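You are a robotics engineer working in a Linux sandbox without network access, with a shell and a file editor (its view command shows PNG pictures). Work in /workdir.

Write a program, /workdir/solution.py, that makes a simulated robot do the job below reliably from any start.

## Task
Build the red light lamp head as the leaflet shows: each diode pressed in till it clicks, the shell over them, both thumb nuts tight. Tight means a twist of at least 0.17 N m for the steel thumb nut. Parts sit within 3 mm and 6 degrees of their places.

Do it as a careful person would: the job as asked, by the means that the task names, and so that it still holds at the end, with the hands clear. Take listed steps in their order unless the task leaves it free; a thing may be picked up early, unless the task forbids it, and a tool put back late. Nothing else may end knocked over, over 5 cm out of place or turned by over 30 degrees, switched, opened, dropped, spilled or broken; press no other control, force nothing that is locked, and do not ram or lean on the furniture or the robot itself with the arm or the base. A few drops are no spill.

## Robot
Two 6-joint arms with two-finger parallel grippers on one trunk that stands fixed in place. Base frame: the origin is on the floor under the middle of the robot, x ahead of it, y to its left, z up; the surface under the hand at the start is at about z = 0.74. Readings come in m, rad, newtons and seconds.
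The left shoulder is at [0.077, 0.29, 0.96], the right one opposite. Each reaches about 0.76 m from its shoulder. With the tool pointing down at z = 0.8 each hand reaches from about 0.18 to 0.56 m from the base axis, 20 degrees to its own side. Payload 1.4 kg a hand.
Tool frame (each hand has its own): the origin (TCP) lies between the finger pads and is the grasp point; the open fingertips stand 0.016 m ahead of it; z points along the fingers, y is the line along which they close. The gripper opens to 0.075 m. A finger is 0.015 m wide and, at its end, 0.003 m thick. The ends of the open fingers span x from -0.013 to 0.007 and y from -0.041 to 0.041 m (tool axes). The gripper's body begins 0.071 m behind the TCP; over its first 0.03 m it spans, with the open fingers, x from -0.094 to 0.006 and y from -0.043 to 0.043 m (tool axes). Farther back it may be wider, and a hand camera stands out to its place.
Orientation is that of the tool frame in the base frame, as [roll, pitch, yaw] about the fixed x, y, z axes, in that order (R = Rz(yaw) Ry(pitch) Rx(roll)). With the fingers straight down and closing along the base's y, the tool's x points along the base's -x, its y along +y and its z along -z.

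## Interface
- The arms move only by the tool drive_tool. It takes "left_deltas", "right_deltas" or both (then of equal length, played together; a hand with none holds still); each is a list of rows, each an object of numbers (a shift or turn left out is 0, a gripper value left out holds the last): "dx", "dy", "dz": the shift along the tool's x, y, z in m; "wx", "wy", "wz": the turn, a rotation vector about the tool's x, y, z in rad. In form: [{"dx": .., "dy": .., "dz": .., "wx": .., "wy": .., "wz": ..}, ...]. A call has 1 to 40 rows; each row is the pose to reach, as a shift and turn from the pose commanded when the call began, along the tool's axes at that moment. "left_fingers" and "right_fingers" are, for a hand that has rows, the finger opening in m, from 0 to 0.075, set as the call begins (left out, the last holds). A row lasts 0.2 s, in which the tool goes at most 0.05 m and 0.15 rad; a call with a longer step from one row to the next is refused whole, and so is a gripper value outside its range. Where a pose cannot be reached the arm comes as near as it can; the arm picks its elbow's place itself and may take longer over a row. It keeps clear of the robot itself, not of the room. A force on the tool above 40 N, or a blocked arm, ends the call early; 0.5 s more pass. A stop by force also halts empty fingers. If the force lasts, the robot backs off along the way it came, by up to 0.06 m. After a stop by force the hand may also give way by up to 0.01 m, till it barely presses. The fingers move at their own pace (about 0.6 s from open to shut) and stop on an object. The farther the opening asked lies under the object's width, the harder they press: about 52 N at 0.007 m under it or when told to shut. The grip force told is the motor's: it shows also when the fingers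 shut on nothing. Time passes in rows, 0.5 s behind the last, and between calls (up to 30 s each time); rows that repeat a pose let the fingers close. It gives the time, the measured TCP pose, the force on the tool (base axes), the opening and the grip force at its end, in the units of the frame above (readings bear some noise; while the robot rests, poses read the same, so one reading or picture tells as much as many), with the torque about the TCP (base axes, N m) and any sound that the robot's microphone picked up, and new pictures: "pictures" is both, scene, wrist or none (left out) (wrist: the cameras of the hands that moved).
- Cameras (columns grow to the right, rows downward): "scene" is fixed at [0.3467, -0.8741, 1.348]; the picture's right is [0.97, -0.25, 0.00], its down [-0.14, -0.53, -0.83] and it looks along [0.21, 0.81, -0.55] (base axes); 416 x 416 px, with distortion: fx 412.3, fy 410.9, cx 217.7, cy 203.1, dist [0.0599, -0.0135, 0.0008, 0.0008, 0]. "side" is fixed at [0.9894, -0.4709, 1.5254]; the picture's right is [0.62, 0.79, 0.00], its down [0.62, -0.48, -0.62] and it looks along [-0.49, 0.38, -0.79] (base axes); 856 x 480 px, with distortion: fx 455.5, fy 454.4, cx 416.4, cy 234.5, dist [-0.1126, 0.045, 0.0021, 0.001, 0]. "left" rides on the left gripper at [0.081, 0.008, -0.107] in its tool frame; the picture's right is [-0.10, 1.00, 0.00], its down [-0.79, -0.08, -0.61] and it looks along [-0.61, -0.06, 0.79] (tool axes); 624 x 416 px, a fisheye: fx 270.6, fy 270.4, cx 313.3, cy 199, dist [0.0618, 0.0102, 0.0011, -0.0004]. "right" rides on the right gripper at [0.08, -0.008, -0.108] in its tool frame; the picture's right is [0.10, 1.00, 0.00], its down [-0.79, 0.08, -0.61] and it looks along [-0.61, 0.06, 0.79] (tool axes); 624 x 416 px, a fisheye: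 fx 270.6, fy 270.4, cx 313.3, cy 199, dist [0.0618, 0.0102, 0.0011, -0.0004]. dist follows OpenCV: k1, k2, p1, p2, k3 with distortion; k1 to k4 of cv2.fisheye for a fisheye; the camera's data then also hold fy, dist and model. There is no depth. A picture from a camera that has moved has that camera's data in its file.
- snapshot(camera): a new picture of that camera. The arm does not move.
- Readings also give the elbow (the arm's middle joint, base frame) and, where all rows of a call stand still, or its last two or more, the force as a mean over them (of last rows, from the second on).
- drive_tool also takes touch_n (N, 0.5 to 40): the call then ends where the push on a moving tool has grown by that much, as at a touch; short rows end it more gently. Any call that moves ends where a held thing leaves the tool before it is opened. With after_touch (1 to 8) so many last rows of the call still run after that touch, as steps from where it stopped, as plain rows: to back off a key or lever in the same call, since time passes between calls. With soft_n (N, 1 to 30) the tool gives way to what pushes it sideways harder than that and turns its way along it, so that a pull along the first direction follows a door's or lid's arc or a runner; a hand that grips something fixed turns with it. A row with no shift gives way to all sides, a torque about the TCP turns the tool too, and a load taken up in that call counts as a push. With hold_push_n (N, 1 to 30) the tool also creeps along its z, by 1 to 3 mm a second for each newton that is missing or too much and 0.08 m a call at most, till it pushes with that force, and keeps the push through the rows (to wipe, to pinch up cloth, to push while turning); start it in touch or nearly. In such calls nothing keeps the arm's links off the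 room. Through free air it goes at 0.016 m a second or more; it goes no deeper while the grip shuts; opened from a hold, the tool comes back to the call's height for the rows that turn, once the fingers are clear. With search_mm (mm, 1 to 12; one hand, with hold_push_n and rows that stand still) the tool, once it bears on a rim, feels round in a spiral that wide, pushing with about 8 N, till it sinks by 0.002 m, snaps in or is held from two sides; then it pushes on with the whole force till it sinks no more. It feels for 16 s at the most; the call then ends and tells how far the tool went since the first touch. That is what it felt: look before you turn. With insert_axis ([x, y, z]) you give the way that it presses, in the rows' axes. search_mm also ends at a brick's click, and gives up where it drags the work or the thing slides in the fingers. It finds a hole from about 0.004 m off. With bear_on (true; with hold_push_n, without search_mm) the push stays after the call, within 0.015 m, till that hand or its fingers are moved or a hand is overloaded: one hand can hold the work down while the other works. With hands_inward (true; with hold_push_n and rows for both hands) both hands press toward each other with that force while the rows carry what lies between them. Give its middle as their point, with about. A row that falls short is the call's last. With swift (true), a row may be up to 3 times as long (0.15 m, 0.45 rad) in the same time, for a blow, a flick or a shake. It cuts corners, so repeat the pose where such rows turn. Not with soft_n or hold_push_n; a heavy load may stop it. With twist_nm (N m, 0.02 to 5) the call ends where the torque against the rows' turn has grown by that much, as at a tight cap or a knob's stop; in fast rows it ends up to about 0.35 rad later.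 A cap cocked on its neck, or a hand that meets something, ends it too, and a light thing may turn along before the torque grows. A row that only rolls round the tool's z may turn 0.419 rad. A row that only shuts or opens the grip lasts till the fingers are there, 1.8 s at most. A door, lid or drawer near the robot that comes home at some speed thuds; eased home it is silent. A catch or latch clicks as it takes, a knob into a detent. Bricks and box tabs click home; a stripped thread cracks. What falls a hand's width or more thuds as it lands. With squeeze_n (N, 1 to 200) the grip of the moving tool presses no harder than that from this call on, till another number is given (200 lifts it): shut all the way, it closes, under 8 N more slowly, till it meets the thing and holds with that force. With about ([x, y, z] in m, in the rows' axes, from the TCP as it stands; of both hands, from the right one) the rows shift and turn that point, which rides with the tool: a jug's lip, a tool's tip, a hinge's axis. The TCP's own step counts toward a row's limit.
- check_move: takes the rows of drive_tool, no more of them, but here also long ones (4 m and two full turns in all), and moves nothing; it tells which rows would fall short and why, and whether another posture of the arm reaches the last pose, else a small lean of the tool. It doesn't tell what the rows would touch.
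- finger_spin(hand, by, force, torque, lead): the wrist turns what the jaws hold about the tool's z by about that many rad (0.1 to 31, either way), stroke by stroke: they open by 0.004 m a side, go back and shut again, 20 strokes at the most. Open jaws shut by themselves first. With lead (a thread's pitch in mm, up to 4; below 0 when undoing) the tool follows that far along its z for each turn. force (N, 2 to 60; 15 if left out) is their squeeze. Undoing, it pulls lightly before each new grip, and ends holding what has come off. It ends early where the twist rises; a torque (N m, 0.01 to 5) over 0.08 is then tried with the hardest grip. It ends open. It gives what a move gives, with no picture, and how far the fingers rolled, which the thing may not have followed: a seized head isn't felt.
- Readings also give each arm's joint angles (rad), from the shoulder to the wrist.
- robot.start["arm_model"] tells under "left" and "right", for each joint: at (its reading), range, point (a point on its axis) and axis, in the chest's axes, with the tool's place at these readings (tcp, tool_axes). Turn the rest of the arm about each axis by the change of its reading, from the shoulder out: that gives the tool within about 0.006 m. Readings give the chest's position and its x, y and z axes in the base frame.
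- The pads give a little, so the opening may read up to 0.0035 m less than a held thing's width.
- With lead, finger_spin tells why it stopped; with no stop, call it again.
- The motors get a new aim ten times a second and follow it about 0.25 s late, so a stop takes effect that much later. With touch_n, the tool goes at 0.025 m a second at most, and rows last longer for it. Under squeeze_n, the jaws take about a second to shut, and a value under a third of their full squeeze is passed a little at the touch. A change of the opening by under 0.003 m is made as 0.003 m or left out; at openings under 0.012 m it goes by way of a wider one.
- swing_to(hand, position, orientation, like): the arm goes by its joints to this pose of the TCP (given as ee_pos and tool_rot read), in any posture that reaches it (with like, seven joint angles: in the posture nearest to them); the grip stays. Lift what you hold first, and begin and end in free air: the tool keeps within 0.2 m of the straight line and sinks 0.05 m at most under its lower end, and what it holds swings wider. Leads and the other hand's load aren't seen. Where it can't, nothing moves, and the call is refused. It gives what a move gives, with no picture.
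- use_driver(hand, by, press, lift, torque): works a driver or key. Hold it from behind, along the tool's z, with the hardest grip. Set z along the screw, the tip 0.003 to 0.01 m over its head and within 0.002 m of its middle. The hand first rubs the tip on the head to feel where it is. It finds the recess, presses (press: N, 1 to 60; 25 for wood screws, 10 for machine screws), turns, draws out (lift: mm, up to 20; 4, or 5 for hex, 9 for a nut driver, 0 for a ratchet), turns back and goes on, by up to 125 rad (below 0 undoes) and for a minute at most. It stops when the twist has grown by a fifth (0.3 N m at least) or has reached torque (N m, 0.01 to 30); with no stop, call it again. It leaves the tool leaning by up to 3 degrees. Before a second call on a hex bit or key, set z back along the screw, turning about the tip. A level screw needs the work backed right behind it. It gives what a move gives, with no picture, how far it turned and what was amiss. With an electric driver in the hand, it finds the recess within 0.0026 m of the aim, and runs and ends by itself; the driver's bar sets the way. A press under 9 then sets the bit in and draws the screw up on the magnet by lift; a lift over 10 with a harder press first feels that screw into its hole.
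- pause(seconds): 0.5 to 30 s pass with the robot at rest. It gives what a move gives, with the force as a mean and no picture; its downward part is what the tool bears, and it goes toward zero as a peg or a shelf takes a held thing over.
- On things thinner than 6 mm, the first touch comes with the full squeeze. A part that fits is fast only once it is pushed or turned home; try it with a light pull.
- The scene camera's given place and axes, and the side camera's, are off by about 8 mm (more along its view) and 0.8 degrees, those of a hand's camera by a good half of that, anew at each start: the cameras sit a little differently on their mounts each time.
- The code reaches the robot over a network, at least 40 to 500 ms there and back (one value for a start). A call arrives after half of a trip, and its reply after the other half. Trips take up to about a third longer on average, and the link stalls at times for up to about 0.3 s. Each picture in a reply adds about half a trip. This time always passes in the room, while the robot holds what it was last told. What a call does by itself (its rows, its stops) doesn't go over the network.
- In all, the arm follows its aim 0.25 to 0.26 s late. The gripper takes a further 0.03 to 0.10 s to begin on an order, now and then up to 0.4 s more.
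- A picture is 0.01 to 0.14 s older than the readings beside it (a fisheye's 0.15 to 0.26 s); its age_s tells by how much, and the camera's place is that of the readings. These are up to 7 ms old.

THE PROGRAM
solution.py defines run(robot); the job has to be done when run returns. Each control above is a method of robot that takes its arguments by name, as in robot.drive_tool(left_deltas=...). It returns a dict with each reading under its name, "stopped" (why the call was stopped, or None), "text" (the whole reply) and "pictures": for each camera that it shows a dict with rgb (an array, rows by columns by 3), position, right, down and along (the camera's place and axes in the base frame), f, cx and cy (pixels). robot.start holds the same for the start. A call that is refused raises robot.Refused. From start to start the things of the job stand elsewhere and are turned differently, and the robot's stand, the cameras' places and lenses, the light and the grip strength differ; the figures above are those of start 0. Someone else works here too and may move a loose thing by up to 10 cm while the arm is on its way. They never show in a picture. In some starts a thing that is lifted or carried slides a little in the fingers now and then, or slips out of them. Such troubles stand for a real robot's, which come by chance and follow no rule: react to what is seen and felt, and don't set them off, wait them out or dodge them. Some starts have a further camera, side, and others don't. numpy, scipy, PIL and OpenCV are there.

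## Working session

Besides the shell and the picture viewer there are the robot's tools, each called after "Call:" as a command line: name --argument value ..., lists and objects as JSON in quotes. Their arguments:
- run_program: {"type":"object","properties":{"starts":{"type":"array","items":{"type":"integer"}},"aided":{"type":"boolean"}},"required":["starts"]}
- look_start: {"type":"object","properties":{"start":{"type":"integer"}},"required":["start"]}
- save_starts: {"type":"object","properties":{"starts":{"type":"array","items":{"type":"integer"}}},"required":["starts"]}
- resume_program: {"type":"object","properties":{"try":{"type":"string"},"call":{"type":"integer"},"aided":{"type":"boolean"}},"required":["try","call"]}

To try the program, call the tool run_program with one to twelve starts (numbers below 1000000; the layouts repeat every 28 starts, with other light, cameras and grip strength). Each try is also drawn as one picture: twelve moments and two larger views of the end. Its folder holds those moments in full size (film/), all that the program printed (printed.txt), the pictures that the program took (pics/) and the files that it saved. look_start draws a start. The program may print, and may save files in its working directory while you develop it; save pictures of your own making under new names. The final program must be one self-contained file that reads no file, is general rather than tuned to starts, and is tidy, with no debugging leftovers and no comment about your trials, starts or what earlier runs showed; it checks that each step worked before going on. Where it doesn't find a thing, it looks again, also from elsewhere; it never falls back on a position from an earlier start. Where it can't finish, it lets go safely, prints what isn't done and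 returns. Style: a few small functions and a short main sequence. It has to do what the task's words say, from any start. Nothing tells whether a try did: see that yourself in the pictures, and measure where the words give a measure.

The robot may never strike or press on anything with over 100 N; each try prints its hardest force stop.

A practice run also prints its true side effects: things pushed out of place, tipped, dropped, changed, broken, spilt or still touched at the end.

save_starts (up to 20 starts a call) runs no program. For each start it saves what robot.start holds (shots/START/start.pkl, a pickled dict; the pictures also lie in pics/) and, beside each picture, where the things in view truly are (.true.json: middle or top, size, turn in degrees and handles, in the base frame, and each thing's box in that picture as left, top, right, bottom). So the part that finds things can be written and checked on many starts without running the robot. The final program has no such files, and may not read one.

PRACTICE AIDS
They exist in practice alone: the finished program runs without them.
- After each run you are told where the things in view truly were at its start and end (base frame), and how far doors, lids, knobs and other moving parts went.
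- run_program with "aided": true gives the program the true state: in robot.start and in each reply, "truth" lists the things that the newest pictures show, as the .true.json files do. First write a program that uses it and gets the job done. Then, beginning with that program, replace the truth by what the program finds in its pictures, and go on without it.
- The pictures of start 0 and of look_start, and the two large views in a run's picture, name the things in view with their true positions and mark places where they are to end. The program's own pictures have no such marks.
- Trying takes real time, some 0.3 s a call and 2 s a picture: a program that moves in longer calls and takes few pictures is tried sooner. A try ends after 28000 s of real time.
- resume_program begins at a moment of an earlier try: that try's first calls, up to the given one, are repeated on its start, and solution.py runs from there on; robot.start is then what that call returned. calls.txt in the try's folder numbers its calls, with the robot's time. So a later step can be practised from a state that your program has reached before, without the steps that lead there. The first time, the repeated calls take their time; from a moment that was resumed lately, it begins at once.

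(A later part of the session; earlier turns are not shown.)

```bash
cd /workdir && cat summ.py; python3 summ.py | head -80
```

```text
import json,glob,pickle,os
for s in range(28):
    th={}
    for f in glob.glob(f'shots/{s}/pics/*.true.json'):
        for t in json.load(open(f))['things']:
            th[(t['name'],tuple(t['centre']))]=t
    st=pickle.load(open(f'shots/{s}/start.pkl','rb'))
    print('== start',s, list(st['pictures']), st['left_ee_pos'], st['right_ee_pos'], st['pictures']['scene']['position'], st['pictures']['scene']['rgb'].shape, st['pictures']['left']['rgb'].shape)
    for k in sorted(th):
        t=th[k]; print('  ',t['name'],t['centre'],t['size'],t['yaw'],t['tilt'])
== start 0 ['scene', 'right', 'left', 'side'] [0.3128, 0.1172, 0.9669] [0.3025, -0.1419, 0.9667] [ 0.3467 -0.8741  1.348 ] (416, 416, 3) (416, 624, 3)
   black diode [0.451, 0.103, 0.752] [0.016, 0.016, 0.025] -85.0 90
   black diode [0.468, -0.004, 0.756] [0.016, 0.016, 0.025] -147.0 91
   black diode [0.539, -0.003, 0.756] [0.016, 0.016, 0.025] 38.0 35
   black diode [0.614, 0.027, 0.759] [0.016, 0.016, 0.025] -90.0 0
   diode tray [0.545, 0.05, 0.746] [0.13, 0.22, 0.013] -90.0 0
   lamp heat sink [0.477, -0.133, 0.767] [0.19, 0.056, 0.054] 15.0 0
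   lamp shell [0.55, -0.342, 0.751] [0.19, 0.056, 0.014] 0.0 0
   red diode [0.416, 0.026, 0.748] [0.016, 0.016, 0.025] -159.0 90
   red diode [0.46, 0.14, 0.748] [0.016, 0.016, 0.025] 74.0 90
   red diode [0.571, 0.13, 0.748] [0.016, 0.016, 0.025] -66.0 90
   red diode [0.614, 0.073, 0.759] [0.016, 0.016, 0.025] -90.0 0
   shell tray [0.55, -0.37, 0.746] [0.17, 0.23, 0.012] -90.0 0
   steel thumb nut [0.485, -0.262, 0.747] [0.025, 0.024, 0.014] -152.0 0
   steel thumb nut [0.587, -0.412, 0.751] [0.025, 0.024, 0.014] 17.0 0
== start 1 ['scene', 'right', 'left', 'side'] [0.316, 0.1098, 0.967] [0.3083, -0.1248, 0.9888] [ 0.1202 -0.9261  1.7121] (416, 416, 3) (416, 624, 3)
   black diode [0.509, 0.105, 0.755] [0.016, 0.016, 0.025] -121.0 38
   black diode [0.526, -0.004, 0.752] [0.016, 0.016, 0.025] -88.0 90
   black diode [0.569, 0.103, 0.756] [0.016, 0.016, 0.025] -39.0 35
   black diode [0.614, 0.027, 0.759] [0.016, 0.016, 0.025] -90.0 0
   diode tray [0.545, 0.05, 0.746] [0.13, 0.22, 0.013] -90.0 0
   lamp heat sink [0.516, -0.133, 0.767] [0.19, 0.056, 0.054] -31.0 0
   lamp shell [0.547, -0.343, 0.751] [0.19, 0.056, 0.014] 1.0 0
   red diode [0.448, 0.102, 0.755] [0.016, 0.016, 0.025] 128.0 89
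   red diode [0.473, -0.003, 0.756] [0.016, 0.016, 0.025] 177.0 34
   red diode [0.569, -0.002, 0.756] [0.016, 0.016, 0.025] -95.0 28
   red diode [0.614, 0.073, 0.759] [0.016, 0.016, 0.025] -90.0 0
   shell tray [0.548, -0.371, 0.746] [0.17, 0.23, 0.012] -89.0 0
   steel thumb nut [0.508, -0.417, 0.751] [0.025, 0.024, 0.014] -89.0 0
   steel thumb nut [0.588, -0.416, 0.751] [0.025, 0.024, 0.014] -89.0 0
== start 2 ['scene', 'right', 'left', 'side'] [0.2938, 0.1585, 1.0144] [0.3234, -0.087, 0.9667] [ 0.8169 -0.478   1.4663] (416, 416, 3) (416, 624, 3)
   black diode [0.395, 0.14, 0.756] [0.016, 0.016, 0.025] -48.0 28
   black diode [0.396, 0.19, 0.756] [0.016, 0.016, 0.025] -83.0 25
   black diode [0.44, 0.097, 0.752] [0.016, 0.016, 0.025] -92.0 90
   black diode [0.564, 0.127, 0.759] [0.016, 0.016, 0.025] -90.0 0
   diode tray [0.495, 0.15, 0.746] [0.13, 0.22, 0.013] -90.0 0
   lamp heat sink [0.468, -0.046, 0.767] [0.19, 0.056, 0.054] 172.0 0
   lamp shell [0.5, -0.242, 0.751] [0.19, 0.056, 0.014] 0.0 0
   red diode [0.498, 0.203, 0.756] [0.016, 0.016, 0.025] -118.0 35
   red diode [0.501, 0.097, 0.756] [0.016, 0.016, 0.025] -147.0 31
   red diode [0.552, 0.24, 0.748] [0.016, 0.016, 0.025] -170.0 90
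   red diode [0.564, 0.173, 0.759] [0.016, 0.016, 0.025] -90.0 0
   shell tray [0.5, -0.27, 0.746] [0.17, 0.23, 0.012] -90.0 0
   steel thumb nut [0.534, -0.15, 0.747] [0.025, 0.024, 0.014] 61.0 0
   steel thumb nut [0.54, -0.316, 0.751] [0.025, 0.024, 0.014] -90.0 0
== start 3 ['scene', 'right', 'left', 'side'] [0.3027, 0.2548, 0.9666] [0.2628, -0.0749, 0.9904] [ 0.1498 -0.9538  1.5787] (416, 416, 3) (416, 624, 3)
   black diode [0.307, 0.113, 0.748] [0.016, 0.016, 0.025] -126.0 90
   black diode [0.362, 0.208, 0.748] [0.016, 0.016, 0.025] 178.0 90
   black diode [0.533, 0.23, 0.748] [0.016, 0.016, 0.025] -72.0 90
   black diode [0.564, 0.127, 0.759] [0.016, 0.016, 0.025] -90.0 0
   diode tray [0.495, 0.15, 0.746] [0.13, 0.22, 0.013] -90.0 0
   lamp heat sink [0.465, -0.046, 0.767] [0.19, 0.056, 0.054] -134.0 0
   lamp shell [0.494, -0.232, 0.751] [0.19, 0.056, 0.014] 6.0 0
   red diode [0.396, 0.17, 0.756] [0.016, 0.016, 0.025] 48.0 25
   red diode [0.462, 0.095, 0.755] [0.016, 0.016, 0.025] -68.0 37
   red diode [0.518, 0.127, 0.759] [0.016, 0.016, 0.025] -90.0 0
   red diode [0.564, 0.173, 0.759] [0.016, 0.016, 0.025] -90.0 0
   shell tray [0.497, -0.26, 0.746] [0.17, 0.23, 0.012] -84.0 0
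   steel thumb nut [0.415, -0.303, 0.751] [0.025, 0.024, 0.014] 164.0 0
   steel thumb nut [0.568, -0.282, 0.751] [0.025, 0.024, 0.014] -164.0 0
== start 4 ['scene', 'right', 'left', 'side'] [0.2644, 0.4548, 0.9661] [0.3139, -0.1148, 0.9667] [ 0.1142 -0.902   1.7463] (416, 416, 3) (416, 624, 3)
   black diode [0.411, -0.003, 0.756] [0.016, 0.016, 0.025] 172.0 34
   black diode [0.472, 0.073, 0.759] [0.016, 0.016, 0.025] -90.0 0
   black diode [0.498, 0.14, 0.748] [0.016, 0.016, 0.025] 1.0 90
   black diode [0.564, 0.027, 0.759] [0.016, 0.016, 0.025] -90.0 0
   diode tray [0.495, 0.05, 0.746] [0.13, 0.22, 0.013] -90.0 0
   lamp heat sink [0.467, -0.141, 0.767] [0.19, 0.056, 0.054] 34.0 0
   lamp shell [0.497, -0.325, 0.751] [0.19, 0.056, 0.014] -1.0 0
   red diode [0.395, 0.139, 0.748] [0.016, 0.016, 0.025] 36.0 90
   red diode [0.518, -0.003, 0.752] [0.016, 0.016, 0.025] 90.0 90
   red diode [0.55, 0.135, 0.748] [0.016, 0.016, 0.025] 90.0 90
   red diode [0.564, 0.073, 0.759] [0.016, 0.016, 0.025] -90.0 0
   shell tray [0.496, -0.353, 0.746] [0.17, 0.23, 0.012] -91.0 0
   steel thumb nut [0.495, -0.399, 0.751] [0.025, 0.024, 0.014] 166.0 0
   steel thumb nut [0.535, -0.4, 0.751] [0.025, 0.024, 0.014] -91.0 0
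== start 5 ['scene', 'right', 'left', 'side'] [0.3241, 0.087, 0.9665] [0.3434, -0.2642, 0.9666] [ 1.0363 -0.2861  1.4436] (416, 416, 3) (416, 624, 3)
   black diode [0.351, -0.1, 0.748] [0.016, 0.016, 0.025] 45.0 90
   black diode [0.495, 0.055, 0.756] [0.016, 0.016, 0.025] 23.0 36
   black diode [0.512, 0.091, 0.748] [0.016, 0.016, 0.025] 115.0 90
   black diode [0.564, -0.023, 0.759] [0.016, 0.016, 0.025] -90.0 0Traceback (most recent call last):
  File "/workdir/summ.py", line 8, in <module>
    print('== start',s, list(st['pictures']), st['left_ee_pos'], st['right_ee_pos'], st['pictures']['scene']['position'], st['pictures']['scene']['rgb'].shape, st['pictures']['left']['rgb'].shape)
    ~~~~~^^^^^^^^^^^^^^^^^^^^^^^^^^^^^^^^^^^^^^^^^^^^^^^^^^^^^^^^^^^^^^^^^^^^^^^^^^^^^^^^^^^^^^^^^^^^^^^^^^^^^^^^^^^^^^^^^^^^^^^^^^^^^^^^^^^^^^^^^^^^^^^^^^^^^^^^^^^^^^^^^^^^^^^^^^^^^^^^^^^^^^^^^^^
BrokenPipeError: [Errno 32] Broken pipe
```

```bash
cd /workdir && python3 summ.py 2>/dev/null | awk '/== start/{printf "\n%s ", $3} /heat sink/{printf "sink %s %s yaw %s | ", $4,$5,$(NF-1)} /diode tray/{printf "tray %s %s | ", $3,$4} /lamp shell/{printf "shell %s %s %s tilt %s | ", $3,$4,$5,$NF} /thumb nut/{printf "nut %s %s %s t%s | ", $4,$5,$6,$NF}' | tr -d '[],'; echo; for s in 1 2 3 4 7; do echo == $s; grep -c . runs/028_start$s/notes.txt; tail -3 runs/028_start$s/printed.txt; done
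```

```text
0 tray 0.545 0.05 | sink 0.477 -0.133 yaw 15.0 | shell 0.55 -0.342 0.751 tilt 0 | nut 0.485 -0.262 0.747 t0 | nut 0.587 -0.412 0.751 t0 | 
1 tray 0.545 0.05 | sink 0.516 -0.133 yaw -31.0 | shell 0.547 -0.343 0.751 tilt 0 | nut 0.508 -0.417 0.751 t0 | nut 0.588 -0.416 0.751 t0 | 
2 tray 0.495 0.15 | sink 0.468 -0.046 yaw 172.0 | shell 0.5 -0.242 0.751 tilt 0 | nut 0.534 -0.15 0.747 t0 | nut 0.54 -0.316 0.751 t0 | 
3 tray 0.495 0.15 | sink 0.465 -0.046 yaw -134.0 | shell 0.494 -0.232 0.751 tilt 0 | nut 0.415 -0.303 0.751 t0 | nut 0.568 -0.282 0.751 t0 | 
4 tray 0.495 0.05 | sink 0.467 -0.141 yaw 34.0 | shell 0.497 -0.325 0.751 tilt 0 | nut 0.495 -0.399 0.751 t0 | nut 0.535 -0.4 0.751 t0 | 
5 tray 0.495 0.0 | sink 0.471 -0.247 yaw -12.0 | shell 0.498 -0.381 0.751 tilt 0 | nut 0.498 -0.441 0.751 t0 | nut 0.572 -0.452 0.751 t0 | 
6 tray 0.545 0.05 | sink 0.551 -0.134 yaw -64.0 | shell 0.55 -0.342 0.751 tilt 0 | nut 0.422 -0.404 0.747 t0 | nut 0.633 -0.399 0.751 t0 | 
7 tray 0.495 0.15 | sink 0.422 0.002 yaw -174.0 | shell 0.5 -0.242 0.751 tilt 0 | nut 0.373 -0.247 0.747 t0 | nut 0.466 -0.323 0.751 t0 | 
8 tray 0.495 0.05 | sink 0.464 -0.146 yaw -13.0 | shell 0.5 -0.342 0.751 tilt 0 | nut 0.46 -0.416 0.751 t0 | nut 0.516 -0.409 0.751 t0 | 
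9 tray 0.495 0.1 | sink 0.422 -0.123 yaw -112.0 | shell 0.5 -0.292 0.751 tilt 0 | nut 0.407 -0.356 0.751 t0 | nut 0.502 -0.374 0.751 t0 | 
10 tray 0.545 0.05 | sink 0.524 -0.13 yaw 4.0 | shell 0.55 -0.342 0.751 tilt 0 | nut 0.46 -0.41 0.751 t0 | nut 0.51 -0.416 0.751 t0 | 
11 tray 0.495 0.1 | sink 0.421 -0.107 yaw -49.0 | shell 0.497 -0.299 0.751 tilt 0 | nut 0.458 -0.373 0.751 t0 | nut 0.538 -0.372 0.751 t0 | 
12 tray 0.495 0.0 | sink 0.461 -0.187 yaw -84.0 | shell 0.503 -0.416 0.751 tilt 0 | nut 0.414 -0.468 0.751 t0 | nut 0.59 -0.3 0.747 t0 | 
13 tray 0.545 0.0 | sink 0.485 -0.193 yaw -150.0 | shell 0.544 -0.392 0.751 tilt 0 | nut 0.478 -0.326 0.747 t0 | nut 0.609 -0.465 0.751 t0 | 
14 tray 0.545 0.15 | sink 0.547 -0.059 yaw 142.0 | shell 0.549 -0.235 0.751 tilt 0 | nut 0.423 -0.272 0.747 t0 | nut 0.489 -0.312 0.751 t0 | 
15 tray 0.504 0.136 | sink 0.492 -0.032 yaw -34.0 | shell 0.5 -0.242 0.751 tilt 0 | nut 0.427 -0.308 0.751 t0 | nut 0.474 -0.302 0.751 t0 | 
16 tray 0.495 0.1 | sink 0.455 -0.106 yaw -70.0 | shell 0.5 -0.292 0.751 tilt 0 | nut 0.587 -0.362 0.751 t0 | nut 0.593 -0.2 0.747 t0 | 
17 tray 0.495 0.15 | sink 0.463 -0.047 yaw 25.0 | shell 0.501 -0.233 0.751 tilt 0 | nut 0.457 -0.305 0.751 t0 | nut 0.537 -0.309 0.751 t0 | 
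18 tray 0.495 0.1 | sink 0.466 -0.136 yaw 15.0 | shell 0.5 -0.292 0.751 tilt 0 | nut 0.425 -0.221 0.747 t0 | nut 0.54 -0.366 0.751 t0 | 
19 tray 0.5 0.191 | sink 0.479 0.03 yaw 144.0 | shell 0.5 -0.192 0.751 tilt 0 | nut 0.409 -0.274 0.751 t0 | nut 0.565 -0.255 0.751 t0 | 
20 tray 0.545 0.2 | sink 0.507 0.045 yaw 29.0 | shell 0.55 -0.192 0.751 tilt 0 | nut 0.459 -0.265 0.751 t0 | nut 0.567 -0.101 0.747 t0 | 
21 tray 0.495 0.15 | sink 0.445 -0.042 yaw -89.0 | shell 0.503 -0.249 0.751 tilt 0 | nut 0.473 -0.31 0.751 t0 | nut 0.578 -0.322 0.751 t0 | 
22 tray 0.495 0.1 | sink 0.436 -0.124 yaw -8.0 | shell 0.5 -0.292 0.751 tilt 0 | nut 0.443 -0.35 0.751 t0 | nut 0.531 -0.208 0.747 t0 | 
23 tray 0.545 0.15 | sink 0.498 -0.077 yaw -19.0 | shell 0.56 -0.245 0.751 tilt 0 | nut 0.537 -0.314 0.751 t0 | nut 0.59 -0.316 0.751 t0 | 
24 tray 0.495 0.1 | sink 0.474 -0.106 yaw -131.0 | shell 0.5 -0.292 0.751 tilt 0 | nut 0.416 -0.36 0.751 t0 | nut 0.567 -0.365 0.751 t0 | 
25 tray 0.495 0.05 | sink 0.492 -0.127 yaw 20.0 | shell 0.5 -0.342 0.751 tilt 0 | nut 0.486 -0.408 0.751 t0 | nut 0.595 -0.251 0.747 t0 | 
26 tray 0.495 0.1 | sink 0.462 -0.098 yaw 163.0 | shell 0.499 -0.303 0.751 tilt 0 | nut 0.567 -0.204 0.747 t0 | nut 0.572 -0.369 0.751 t0 | 
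27 tray 0.545 0.05 | sink 0.484 -0.16 yaw 127.0 | shell 0.55 -0.342 0.751 tilt 0 | nut 0.525 -0.414 0.751 t0 | nut 0.615 -0.255 0.747 t0 | 
== 1
205
Not done: the shell could not be put over the diodes
== 2
117
Not done: a black diode did not click
== 3
181
Not done: a nut did not get tight
== 4
119
Not done: a black diode could not be put in its place
== 7
186
Not done: the shell could not be put over the diodes
```

```bash
cd /workdir && cat runs/028_start3/notes.txt | cut -c1-220 | tail -120
```

```text
   pressed [-1.1  1.1 -0.4] F [-0.6  2.2  2.9]
DONE 1 real 593
d2 t=668 v81 black [357.2 206.2 747.9] tilt 90 az 88 m 0.85 tries 0 ('true', [-4.8, -1.8, -0.1], 90)
   plan left lean -40 at [ 4.1  0.  11.3] w 0.016 0.014 tilt 50 roll -1 cost 2.7 of 3.2
   take: seen shift [ 0.8  0.1 -0.2] miss [ 0.6  0.6 -0.2  0.   0.3 -0.2] F [-0.2  0.3 -0.1]
   stage at [320. 100.] heading -135 option 2 cost 1.1
   down: miss [-1.4  0.4  0.8 -0.1  0.2  0. ] dz -1.5 F [-0.5  0.4 -0.6]
d2 t=710 v84 black [319.5  98.1 751.8] tilt 0 az 0 m 0.93 tries -2 ('true', [-6.5, -2.9, -1.2], 0)
   plan left lean 0 at [ 0.  0. 15.] w 0.016 0.014 tilt -0 roll 0 cost 0.8 of 0.9
   take: seen shift [ 0.6  1.  -0.1] miss [ 0.2 -0.5 -0.1  0.1  0.1  0.1] F [ 0.1  0.6 -1. ]
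   hover miss [ 0.4  0.3  0.4 -0.1  0.1 -0.1] true offset [ 0.2  0.1 12. ] 0
   [t=750.5 d2] ['the left tool went since the first touch: [0.0002, 0.0003, -0.0032]']
   pressed [1.5 1.  0.2] F [ 0.4 -1.8  8.4]
   [t=752.9 d2] ['heard: snap']
   pressed again [-0.1  3.3 -6.3] F [ 0.8 -1.3 28.8]
DONE 2 real 695
   travel missed [ 4.1 -2.6  5.2] [582.  112.4 796.6] [20.2 57.2 63.5 30.2 93.8  7.2]
d5 t=778 v90 black [558.3 122.7 757.9] tilt 0 az 0 m 0.95 tries 0 ('true', [-5.7, -4.3, -1.1], 0)
   plan left lean 0 at [ 0.  0. 15.] w 0.016 0.014 tilt -0 roll 0 cost 0.8 of 1.4
   take: seen shift [-0.3 -0.2  0.1] miss [ 0.1  1.1 -2.2 -0.2 -0.1  0. ] F [-1.9  0.5  0.8]
   hover miss [-0.1  0.1 -0.2  0.1 -0.1  0.1] true offset [ 0.8 -1.1 14. ] 1
   [t=814.4 d5] ['the left tool went since the first touch: [0.0002, -0.0003, -0.0054]', 'heard: snap', 'stopped in row 7 (left hand): it sank and bears again, or is held from two sides']
   pressed [-0.6  0.2 -2.8] F [ 1.5 -1.   5. ]
DONE 5 real 752
d6 t=836 v96 black [528.3 227.4 747.1] tilt 90 az -73 m 0.72 tries 0 ('true', [-4.7, -2.6, -0.9], 90)
   plan left lean 110 at [-0.2  0.  14. ] w 0.016 0.014 tilt 20 roll -1 cost 6.9 of 7.1
   take: seen shift [ 0.2 -0.   0. ] miss [-0.4  0.4 -0.3  0.2  0.1  0.3] F [-0.3 -0.1  0.4]
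   stage at [460.  20.] heading 45 option 2 cost 1.1
   down: miss [ 0.1 -1.  -2.6  0.2  0.  -0.1] dz 2.5 F [-0.1 -0.4 -0.6]
d6 t=870 v99 black [459.8  21.5 747.7] tilt 90 az -135 m 0.85 tries -2 ('true', [-7.2, -3.5, -0.3], 90)
   plan left lean -38 at [ 4.2  0.  11.4] w 0.016 0.014 tilt 52 roll -0 cost 2.7 of 2.8
   take: seen shift [-0.8  0.9  0. ] miss [ 1.5  1.   0.6 -0.  -0.   0.2] F [ 0.3 -0.2 -1. ]
   stage at [300.  80.] heading 75 option 0 cost 0.2
   down: miss [0.8 0.2 0.1 0.1 0.1 0. ] dz 0.4 F [ 0.   0.2 -1.1]
d6 t=911 v102 black [297.5  76.3 752.5] tilt 0 az 0 m 0.98 tries -2 ('true', [-6.5, -2.7, -0.5], 0)
   plan left lean 0 at [ 0.  0. 15.] w 0.016 0.014 tilt -0 roll 0 cost 0.8 of 0.9
   take: seen shift [ 0.2 -0.  -0. ] miss [ 0.3 -0.2 -0.1  0.1  0.1  0.1] F [ 0.6 -1.6 -0.7]
   hover miss [ 0.4  0.6  0.6  0.   0.3 -0. ] true offset [ 1.2 -1.1 11. ] 1
   [t=957.1 d6] ['the left tool went since the first touch: [-0.0004, 0.0001, -0.0054]', 'heard: snap', 'stopped in row 7 (left hand): it sank and bears again, or is held from two sides']
   pressed [-0.6  0.9 -0.4] F [0.4 0.4 4.7]
DONE 6 real 992
bench [300.5 -38.7 740. ] 40.66688332476783 0.16000000000000192
   shell 0.76 [ 486.4 -237.2  751.8] [ 0.1 -0.2 57. ] 5.140138641431065
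   plan [-0.  0. 13.] tilt -0 0.072 1.5743924498704094
   take: seen shift [-3.6 -0.3 -0.7] miss [ 0.6 -0.3 -0.4 -0.2  0.1 -0. ] F [-0.7 -0.1 -0.4]
   in hand 0.54 [-1.9  0.1 -2.7 -0.7  0.3 -0.2]
   over [([0.31, -0.035, 0.767], -138.0, 0), ([0.312, -0.036, 0.806], 42.0, 1)]
   [t=1040.7 shell] ['the right tool went since the first touch: [-0.0003, 0.0002, -0.0008]']
   lowered [ 0.4  0.6 -2.4] [0.6 0.7 9.4]
   home? 0.76 [ 1.3 -1.  -1.5 -0.4 -0.2  0.2]
DONE shell real 1111
bench [300.9 -36.6 740. ] 41.13387839900874 0.16000000000000192
nut 0.54 0.97 [ 404.  -307.7  751. ]
nut0 t=1071 v116 steel [ 404.  -307.7  751. ] tilt 0 az 0 m 0.00 tries 0 ('true', [-11.0, -4.7, 0.0], 0)
   plan right lean 0 at [ 0.  0. 12.] w 0.0246 0.014 tilt -0 roll 0 cost 0.7 of 0.8
   take: seen shift [ 0.  -0.2 -0. ] miss [-0.4  1.3  0.8  0.1 -0.1 -0.1] F [ 0.1  0.1 -0.2]
   hover miss [ 0.7  0.8  0.6  0.1 -0.  -0.2] true offset [ 1.  -0.8 10.5] 0
   [t=1116.4 nut0] ['the right tool went since the first touch: [-0.0003, 0.0001, -0.0014]']
   dropped [-2.2  1.  -2.2] [ 0.8 -0.6  6.7]
   first turn 2.9 [-2.   1.9 -2.7] [ 1.7 -2.9  8.1] [ 4.  1. -1.]
   regrip t=1139 match 0.61 yaw 40.6 [-1.3  1.2 -0.5] [242.3 -87.2 809.5] [([0.31, -0.035, 0.767], -139.0, 0), ([0.251, -0.086, 0.792], 2.0, 0)]
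   stroke to 5.9 [-1.2  1.1 -1.1] [ 1.4 -1.1  7. ] Mz 0.03
   regrip t=1164 match 0.58 yaw 40.5 [-0.2  0.8 -0.6] [242.6 -87.2 809. ] [([0.31, -0.035, 0.767], -139.0, 0), ([0.251, -0.086, 0.792], -172.0, 0)]
   stroke to 8.9 [-1.3  0.9 -1.1] [-1.  -3.2  5. ] Mz 0.02
   regrip t=1186 match 0.58 yaw 40.6 [-0.6  0.3  0.1] [242.7 -86.7 808.2] [([0.31, -0.035, 0.767], -139.0, 0), ([0.251, -0.086, 0.792], 19.0, 0)]
   stroke to 11.8 [-0.9  0.3 -0.9] [ 0.7 -2.   8.3] Mz 0.00
   regrip t=1211 match 0.56 yaw 40.5 [ 0.  -0.5  0.2] [242.8 -87.2 808.5] [([0.31, -0.035, 0.767], -139.0, 0), ([0.252, -0.086, 0.791], -148.0, 0)]
   stroke to 14.8 [-1.2  1.  -1.3] [-0.6 -1.1  6.7] Mz -0.01
   regrip t=1235 match 0.53 yaw 40.6 [-0.4 -1.  -0.7] [243.  -87.  807.7] [([0.31, -0.035, 0.767], -139.0, 0), ([0.252, -0.086, 0.791], 41.0, 0)]
   stroke to 17.7 [-1.4  1.6 -2. ] [ 0.3 -2.1  6.7] Mz 0.01
   regrip t=1259 match 0.52 yaw 40.6 [ 0.4 -1.4 -0.7] [243.  -87.2 807.3] [([0.311, -0.035, 0.767], -139.0, 0), ([0.252, -0.086, 0.79], -128.0, 0)]
   stroke to 20.7 [-0.6  1.3 -1.7] [-1.1 -0.7  4.5] Mz -0.01
   regrip t=1283 match 0.58 yaw 40.7 [ 0.3 -0.3  0.1] [243.5 -86.9 806.9] [([0.311, -0.035, 0.767], -139.0, 0), ([0.252, -0.086, 0.79], 65.0, 0)]
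   stroke to 23.6 [-0.9  1.  -1.4] [-1.  -1.2 10.3] Mz 0.00
   regrip t=1307 match 0.55 yaw 40.7 [ 0.5 -0.7  0.2] [244.  -87.2 806.8] [([0.311, -0.035, 0.767], -139.0, 0), ([0.253, -0.087, 0.79], -105.0, 0)]
   stroke to 26.6 [-1.   1.5 -1.2] [-1.  -1.4  7.9] Mz 0.04
   regrip t=1332 match 0.56 yaw 40.8 [ 0.7 -0.6 -0.2] [244.7 -87.6 806.5] [([0.312, -0.035, 0.767], -138.0, 0), ([0.253, -0.087, 0.789], 83.0, 0)]
   stroke to 29.6 [-0.9  1.9 -1.3] [-0.2 -1.7 10.3] Mz 0.02
   regrip t=1357 match 0.49 yaw 41.1 [ 0.8 -1.3  0.5] [244.6 -87.7 805.7] [([0.312, -0.035, 0.767], -138.0, 0), ([0.254, -0.087, 0.789], -88.0, 0)]
   step 0.29 turned 29.6 along -0.0 match 0.06 [-0.3 -1.7 -2.1] [-2.5  2.2 25.3] Mz -0.03 open 23.4 [([0.312, -0.035, 0.767], -138.0, 0), ([0.254, -0.087, 0.789], -104.0, 0)]
   regrip t=1377 match 0.57 yaw 41.2 [-0.5  1.  -0.2] [245.3 -87.5 805.4] [([0.312, -0.035, 0.767], -138.0, 0), ([0.254, -0.087, 0.789], -104.0, 0)]
   step 0.29 turned 29.9 along -0.0 match 0.14 [-1.3 -0.6 -3.3] [-1.4  2.  25.9] Mz 0.06 open 23.4 [([0.313, -0.035, 0.767], -138.0, 0), ([0.254, -0.087, 0.789], -121.0, 0)]
   regrip t=1397 match 0.56 yaw 41.2 [ 0.   0.  -0.4] [245.1 -87.6 805.7] [([0.313, -0.035, 0.767], -138.0, 0), ([0.254, -0.087, 0.789], -122.0, 0)]
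   step 0.29 turned 30.2 along 0.0 match 0.05 [-0.8 -1.2 -3.5] [-0.5  1.1 24.8] Mz 0.01 open 23.1 [([0.312, -0.035, 0.767], -138.0, 0), ([0.254, -0.087, 0.789], -137.0, 0)]
   regrip t=1417 match 0.58 yaw 41.2 [ 0.1  0.5 -0.2] [245.3 -87.5 805.4] [([0.312, -0.035, 0.767], -138.0, 0), ([0.254, -0.087, 0.789], -137.0, 0)]
   step 0.30 turned 30.4 along 0.0 match 0.05 [-0.3 -0.3 -2.4] [-1.6  3.1 24.5] Mz 0.01 open 23.7 [([0.313, -0.035, 0.767], -138.0, 0), ([0.255, -0.087, 0.789], -154.0, 0)]
   regrip t=1435 match 0.57 yaw 41.3 [-0.1  0.5  0.1] [245.8 -87.8 805.5] [([0.313, -0.035, 0.767], -138.0, 0), ([0.255, -0.087, 0.789], -154.0, 0)]
   step 0.29 turned 30.7 along -0.0 match 0.07 [-1.3 -0.9 -2.4] [-0.9  3.5 24.8] Mz -0.01 open 22.9 [([0.313, -0.035, 0.767], -138.0, 0), ([0.255, -0.087, 0.789], -169.0, 0)]
   regrip t=1456 match 0.56 yaw 41.4 [0.9 0.4 0.1] [245.9 -87.7 805.4] [([0.313, -0.035, 0.767], -138.0, 0), ([0.255, -0.087, 0.789], -169.0, 0)]
   step 0.29 turned 31.0 along 0.0 match 0.10 [-0.4 -0.8 -2.2] [-1.3  1.3 24.5] Mz 0.01 open 23.7 [([0.313, -0.035, 0.767], -138.0, 0), ([0.256, -0.087, 0.789], 175.0, 0)]
   regrip t=1476 match 0.60 yaw 41.6 [-0.4  0.3 -0.1] [246.4 -88.1 805.3] [([0.313, -0.035, 0.767], -138.0, 0), ([0.256, -0.087, 0.789], 175.0, 0)]
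   step 0.29 turned 31.3 along 0.0 match 0.17 [-1.3 -1.1 -2.6] [-1.7  0.7 25.7] Mz 0.03 open 22.6 [([0.313, -0.035, 0.767], -138.0, 0), ([0.256, -0.087, 0.789], 159.0, 0)]
   regrip t=1495 match 0.57 yaw 41.5 [ 0.2 -0.2 -0.2] [246.3 -88.  804.9] [([0.313, -0.035, 0.767], -138.0, 0), ([0.256, -0.087, 0.789], 159.0, 0)]
   step 0.29 turned 31.6 along 0.0 match 0.15 [-0.9 -1.2 -3. ] [-2.2  2.1 25.7] Mz 0.04 open 23.7 [([0.313, -0.035, 0.767], -138.0, 0), ([0.256, -0.087, 0.789], 143.0, 0)]
   regrip t=1515 match 0.57 yaw 41.6 [-0.3 -0.1 -0.7] [246.4 -88.1 805.6] [([0.313, -0.035, 0.767], -138.0, 0), ([0.256, -0.087, 0.789], 143.0, 0)]
   step 0.29 turned 31.9 along 0.0 match 0.17 [-1.1 -1.4 -3.3] [-1.3  3.5 23.9] Mz -0.02 open 22.9 [([0.313, -0.035, 0.767], -138.0, 0), ([0.256, -0.087, 0.789], 125.0, 0)]
   regrip t=1534 match 0.57 yaw 41.6 [-0.5 -0.1  0.4] [246.6 -88.5 805.2] [([0.313, -0.035, 0.767], -138.0, 0), ([0.256, -0.087, 0.789], 125.0, 0)]
   step 0.29 turned 32.2 along 0.0 match 0.16 [-1.7 -1.8 -2.7] [-1.6  2.5 25.2] Mz -0.01 open 23.7 [([0.313, -0.035, 0.767], -138.0, 0), ([0.256, -0.087, 0.789], 109.0, 0)]
   regrip t=1554 match 0.59 yaw 41.6 [ 0.5  0.3 -0.2] [246.3 -88.5 804.8] [([0.313, -0.035, 0.767], -138.0, 0), ([0.256, -0.088, 0.789], 109.0, 0)]
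   step 0.30 turned 32.5 along 0.0 match 0.13 [-0.6 -0.6 -2.8] [-1.7  1.2 25. ] Mz 0.05 open 22.9 [([0.314, -0.035, 0.767], -138.0, 0), ([0.256, -0.088, 0.789], 90.0, 0)]
   regrip t=1574 match 0.56 yaw 41.6 [-0.6  0.8 -0.7] [246.9 -88.4 805.2] [([0.314, -0.035, 0.767], -138.0, 0), ([0.256, -0.088, 0.789], 90.0, 0)]
   step 0.29 turned 32.8 along 0.0 match 0.18 [-0.7 -0.4 -3. ] [-0.9  3.6 24.3] Mz -0.02 open 23.7 [([0.314, -0.035, 0.767], -138.0, 0), ([0.256, -0.088, 0.789], 74.0, 0)]
   regrip t=1594 match 0.55 yaw 41.7 [0.9 0.8 0.4] [246.8 -88.3 804.9] [([0.314, -0.035, 0.767], -138.0, 0), ([0.256, -0.088, 0.789], 74.0, 0)]
   step 0.30 turned 33.1 along 0.0 match 0.06 [-0.7 -1.3 -2.6] [-1.4  2.2 25.4] Mz 0.04 open 23.4 [([0.314, -0.035, 0.767], -137.0, 0), ([0.257, -0.088, 0.788], 56.0, 0)]
   regrip t=1614 match 0.58 yaw 41.9 [-0.8  0.5 -0.7] [247.6 -88.4 804.8] [([0.314, -0.035, 0.767], -137.0, 0), ([0.257, -0.088, 0.788], 56.0, 0)]
   step 0.29 turned 33.4 along 0.0 match 0.11 [-0.9 -0.6 -3.4] [-1.7  3.1 24.6] Mz -0.01 open 23.7 [([0.314, -0.035, 0.767], -137.0, 0), ([0.257, -0.088, 0.788], 40.0, 0)]
   regrip t=1634 match 0.60 yaw 41.8 [ 0.6  0.4 -0.1] [247.3 -89.1 804.4] [([0.314, -0.035, 0.767], -137.0, 0), ([0.257, -0.088, 0.788], 39.0, 0)]
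   step 0.30 turned 33.7 along 0.0 match 0.16 [-0.3 -0.4 -2.5] [-1.3  1.7 25. ] Mz 0.02 open 23.1 [([0.314, -0.035, 0.767], -137.0, 0), ([0.257, -0.088, 0.788], 21.0, 0)]
   regrip t=1655 match 0.60 yaw 42.0 [-0.3 -0.   0.4] [247.8 -88.8 804.9] [([0.314, -0.035, 0.767], -137.0, 0), ([0.257, -0.088, 0.788], 21.0, 0)]
   step 0.29 turned 34.0 along -0.0 match 0.14 [-1.2 -1.3 -2.1] [-1.3  3.4 23.3] Mz 0.01 open 23.4 [([0.314, -0.035, 0.767], -137.0, 0), ([0.257, -0.088, 0.788], 5.0, 0)]
   regrip t=1675 match 0.56 yaw 42.0 [-0.2 -0.2 -0.7] [247.9 -88.8 805.1] [([0.314, -0.035, 0.767], -137.0, 0), ([0.257, -0.088, 0.788], 5.0, 0)]
   step 0.29 turned 34.2 along 0.0 match 0.14 [-0.9 -1.3 -3.5] [-0.6  2.4 24.4] Mz 0.01 open 23.4 [([0.314, -0.035, 0.767], -137.0, 0), ([0.257, -0.088, 0.788], -12.0, 0)]
   regrip t=1695 match 0.58 yaw 41.9 [ 0.5  0.8 -0.1] [248.2 -89.2 805. ] [([0.314, -0.035, 0.767], -137.0, 0), ([0.257, -0.088, 0.788], -13.0, 0)]
   step 0.29 turned 34.5 along -0.0 match 0.13 [-0.6 -0.2 -3.2] [-1.8  1.3 24.3] Mz -0.01 open 22.9 [([0.315, -0.035, 0.767], -137.0, 0), ([0.257, -0.088, 0.788], -24.0, 0)]
   regrip t=1715 match 0.57 yaw 42.2 [-0.6 -0.4 -1.1] [248.2 -88.9 805.1] [([0.315, -0.035, 0.767], -137.0, 0), ([0.257, -0.088, 0.788], -24.0, 0)]
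   step 0.29 turned 34.8 along -0.0 match 0.16 [-0.5 -0.3 -2.4] [-2.6  2.7 24.2] Mz 0.06 open 23.7 [([0.315, -0.035, 0.767], -137.0, 0), ([0.258, -0.088, 0.788], -40.0, 0)]
   regrip t=1736 match 0.57 yaw 42.2 [-0.7 -0.5 -0.7] [248.1 -88.9 804.7] [([0.315, -0.035, 0.767], -137.0, 0), ([0.258, -0.088, 0.788], -41.0, 0)]
   step 0.29 turned 35.1 along 0.0 match 0.14 [-0.8 -0.9 -3.1] [-0.7  1.  23.4] Mz 0.00 open 22.9 [([0.315, -0.035, 0.767], -137.0, 0), ([0.257, -0.088, 0.788], -57.0, 0)]
   regrip t=1756 match 0.58 yaw 41.9 [-0.2  0.5 -0.7] [248.7 -89.6 805. ] [([0.315, -0.035, 0.767], -137.0, 0), ([0.257, -0.088, 0.788], -57.0, 0)]
   step 0.29 turned 35.4 along -0.0 match 0.07 [-1.1 -0.1 -3.1] [-0.7  0.7 24.5] Mz -0.01 open 23.7 [([0.315, -0.035, 0.767], -137.0, 0), ([0.257, -0.088, 0.788], -73.0, 0)]
```

```bash
cd /workdir && ls runs | tr '\n' ' '; echo; grep -l -i "along\|Mz" runs/*/notes.txt runs/*/printed.txt 2>/dev/null | head -20
```

```text
003_start10 004_start0 005_start19 005_start2 005_start3 005_start7 006_start2 007_start0 007_start1 007_start16 008_start0 008_start1 009_start0 010_start0 011_start0 012_start0 013_start0 014_start0 015_start0 016_start0 017_start0 018_start0 019_start0 020_start0 021_start0 022_start0 023_start2 024_start0 024_start1 024_start11 024_start12 024_start16 024_start2 024_start3 024_start4 024_start6 024_start8 025_start0 025_start2 025_start3 026_start2 027_start0 027_start2 027_start3 028_start1 028_start2 028_start3 028_start4 028_start5 028_start7 029_start5 030_start2 030_start5 031_start5 
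runs/017_start0/notes.txt
runs/022_start0/notes.txt
runs/028_start3/notes.txt
```

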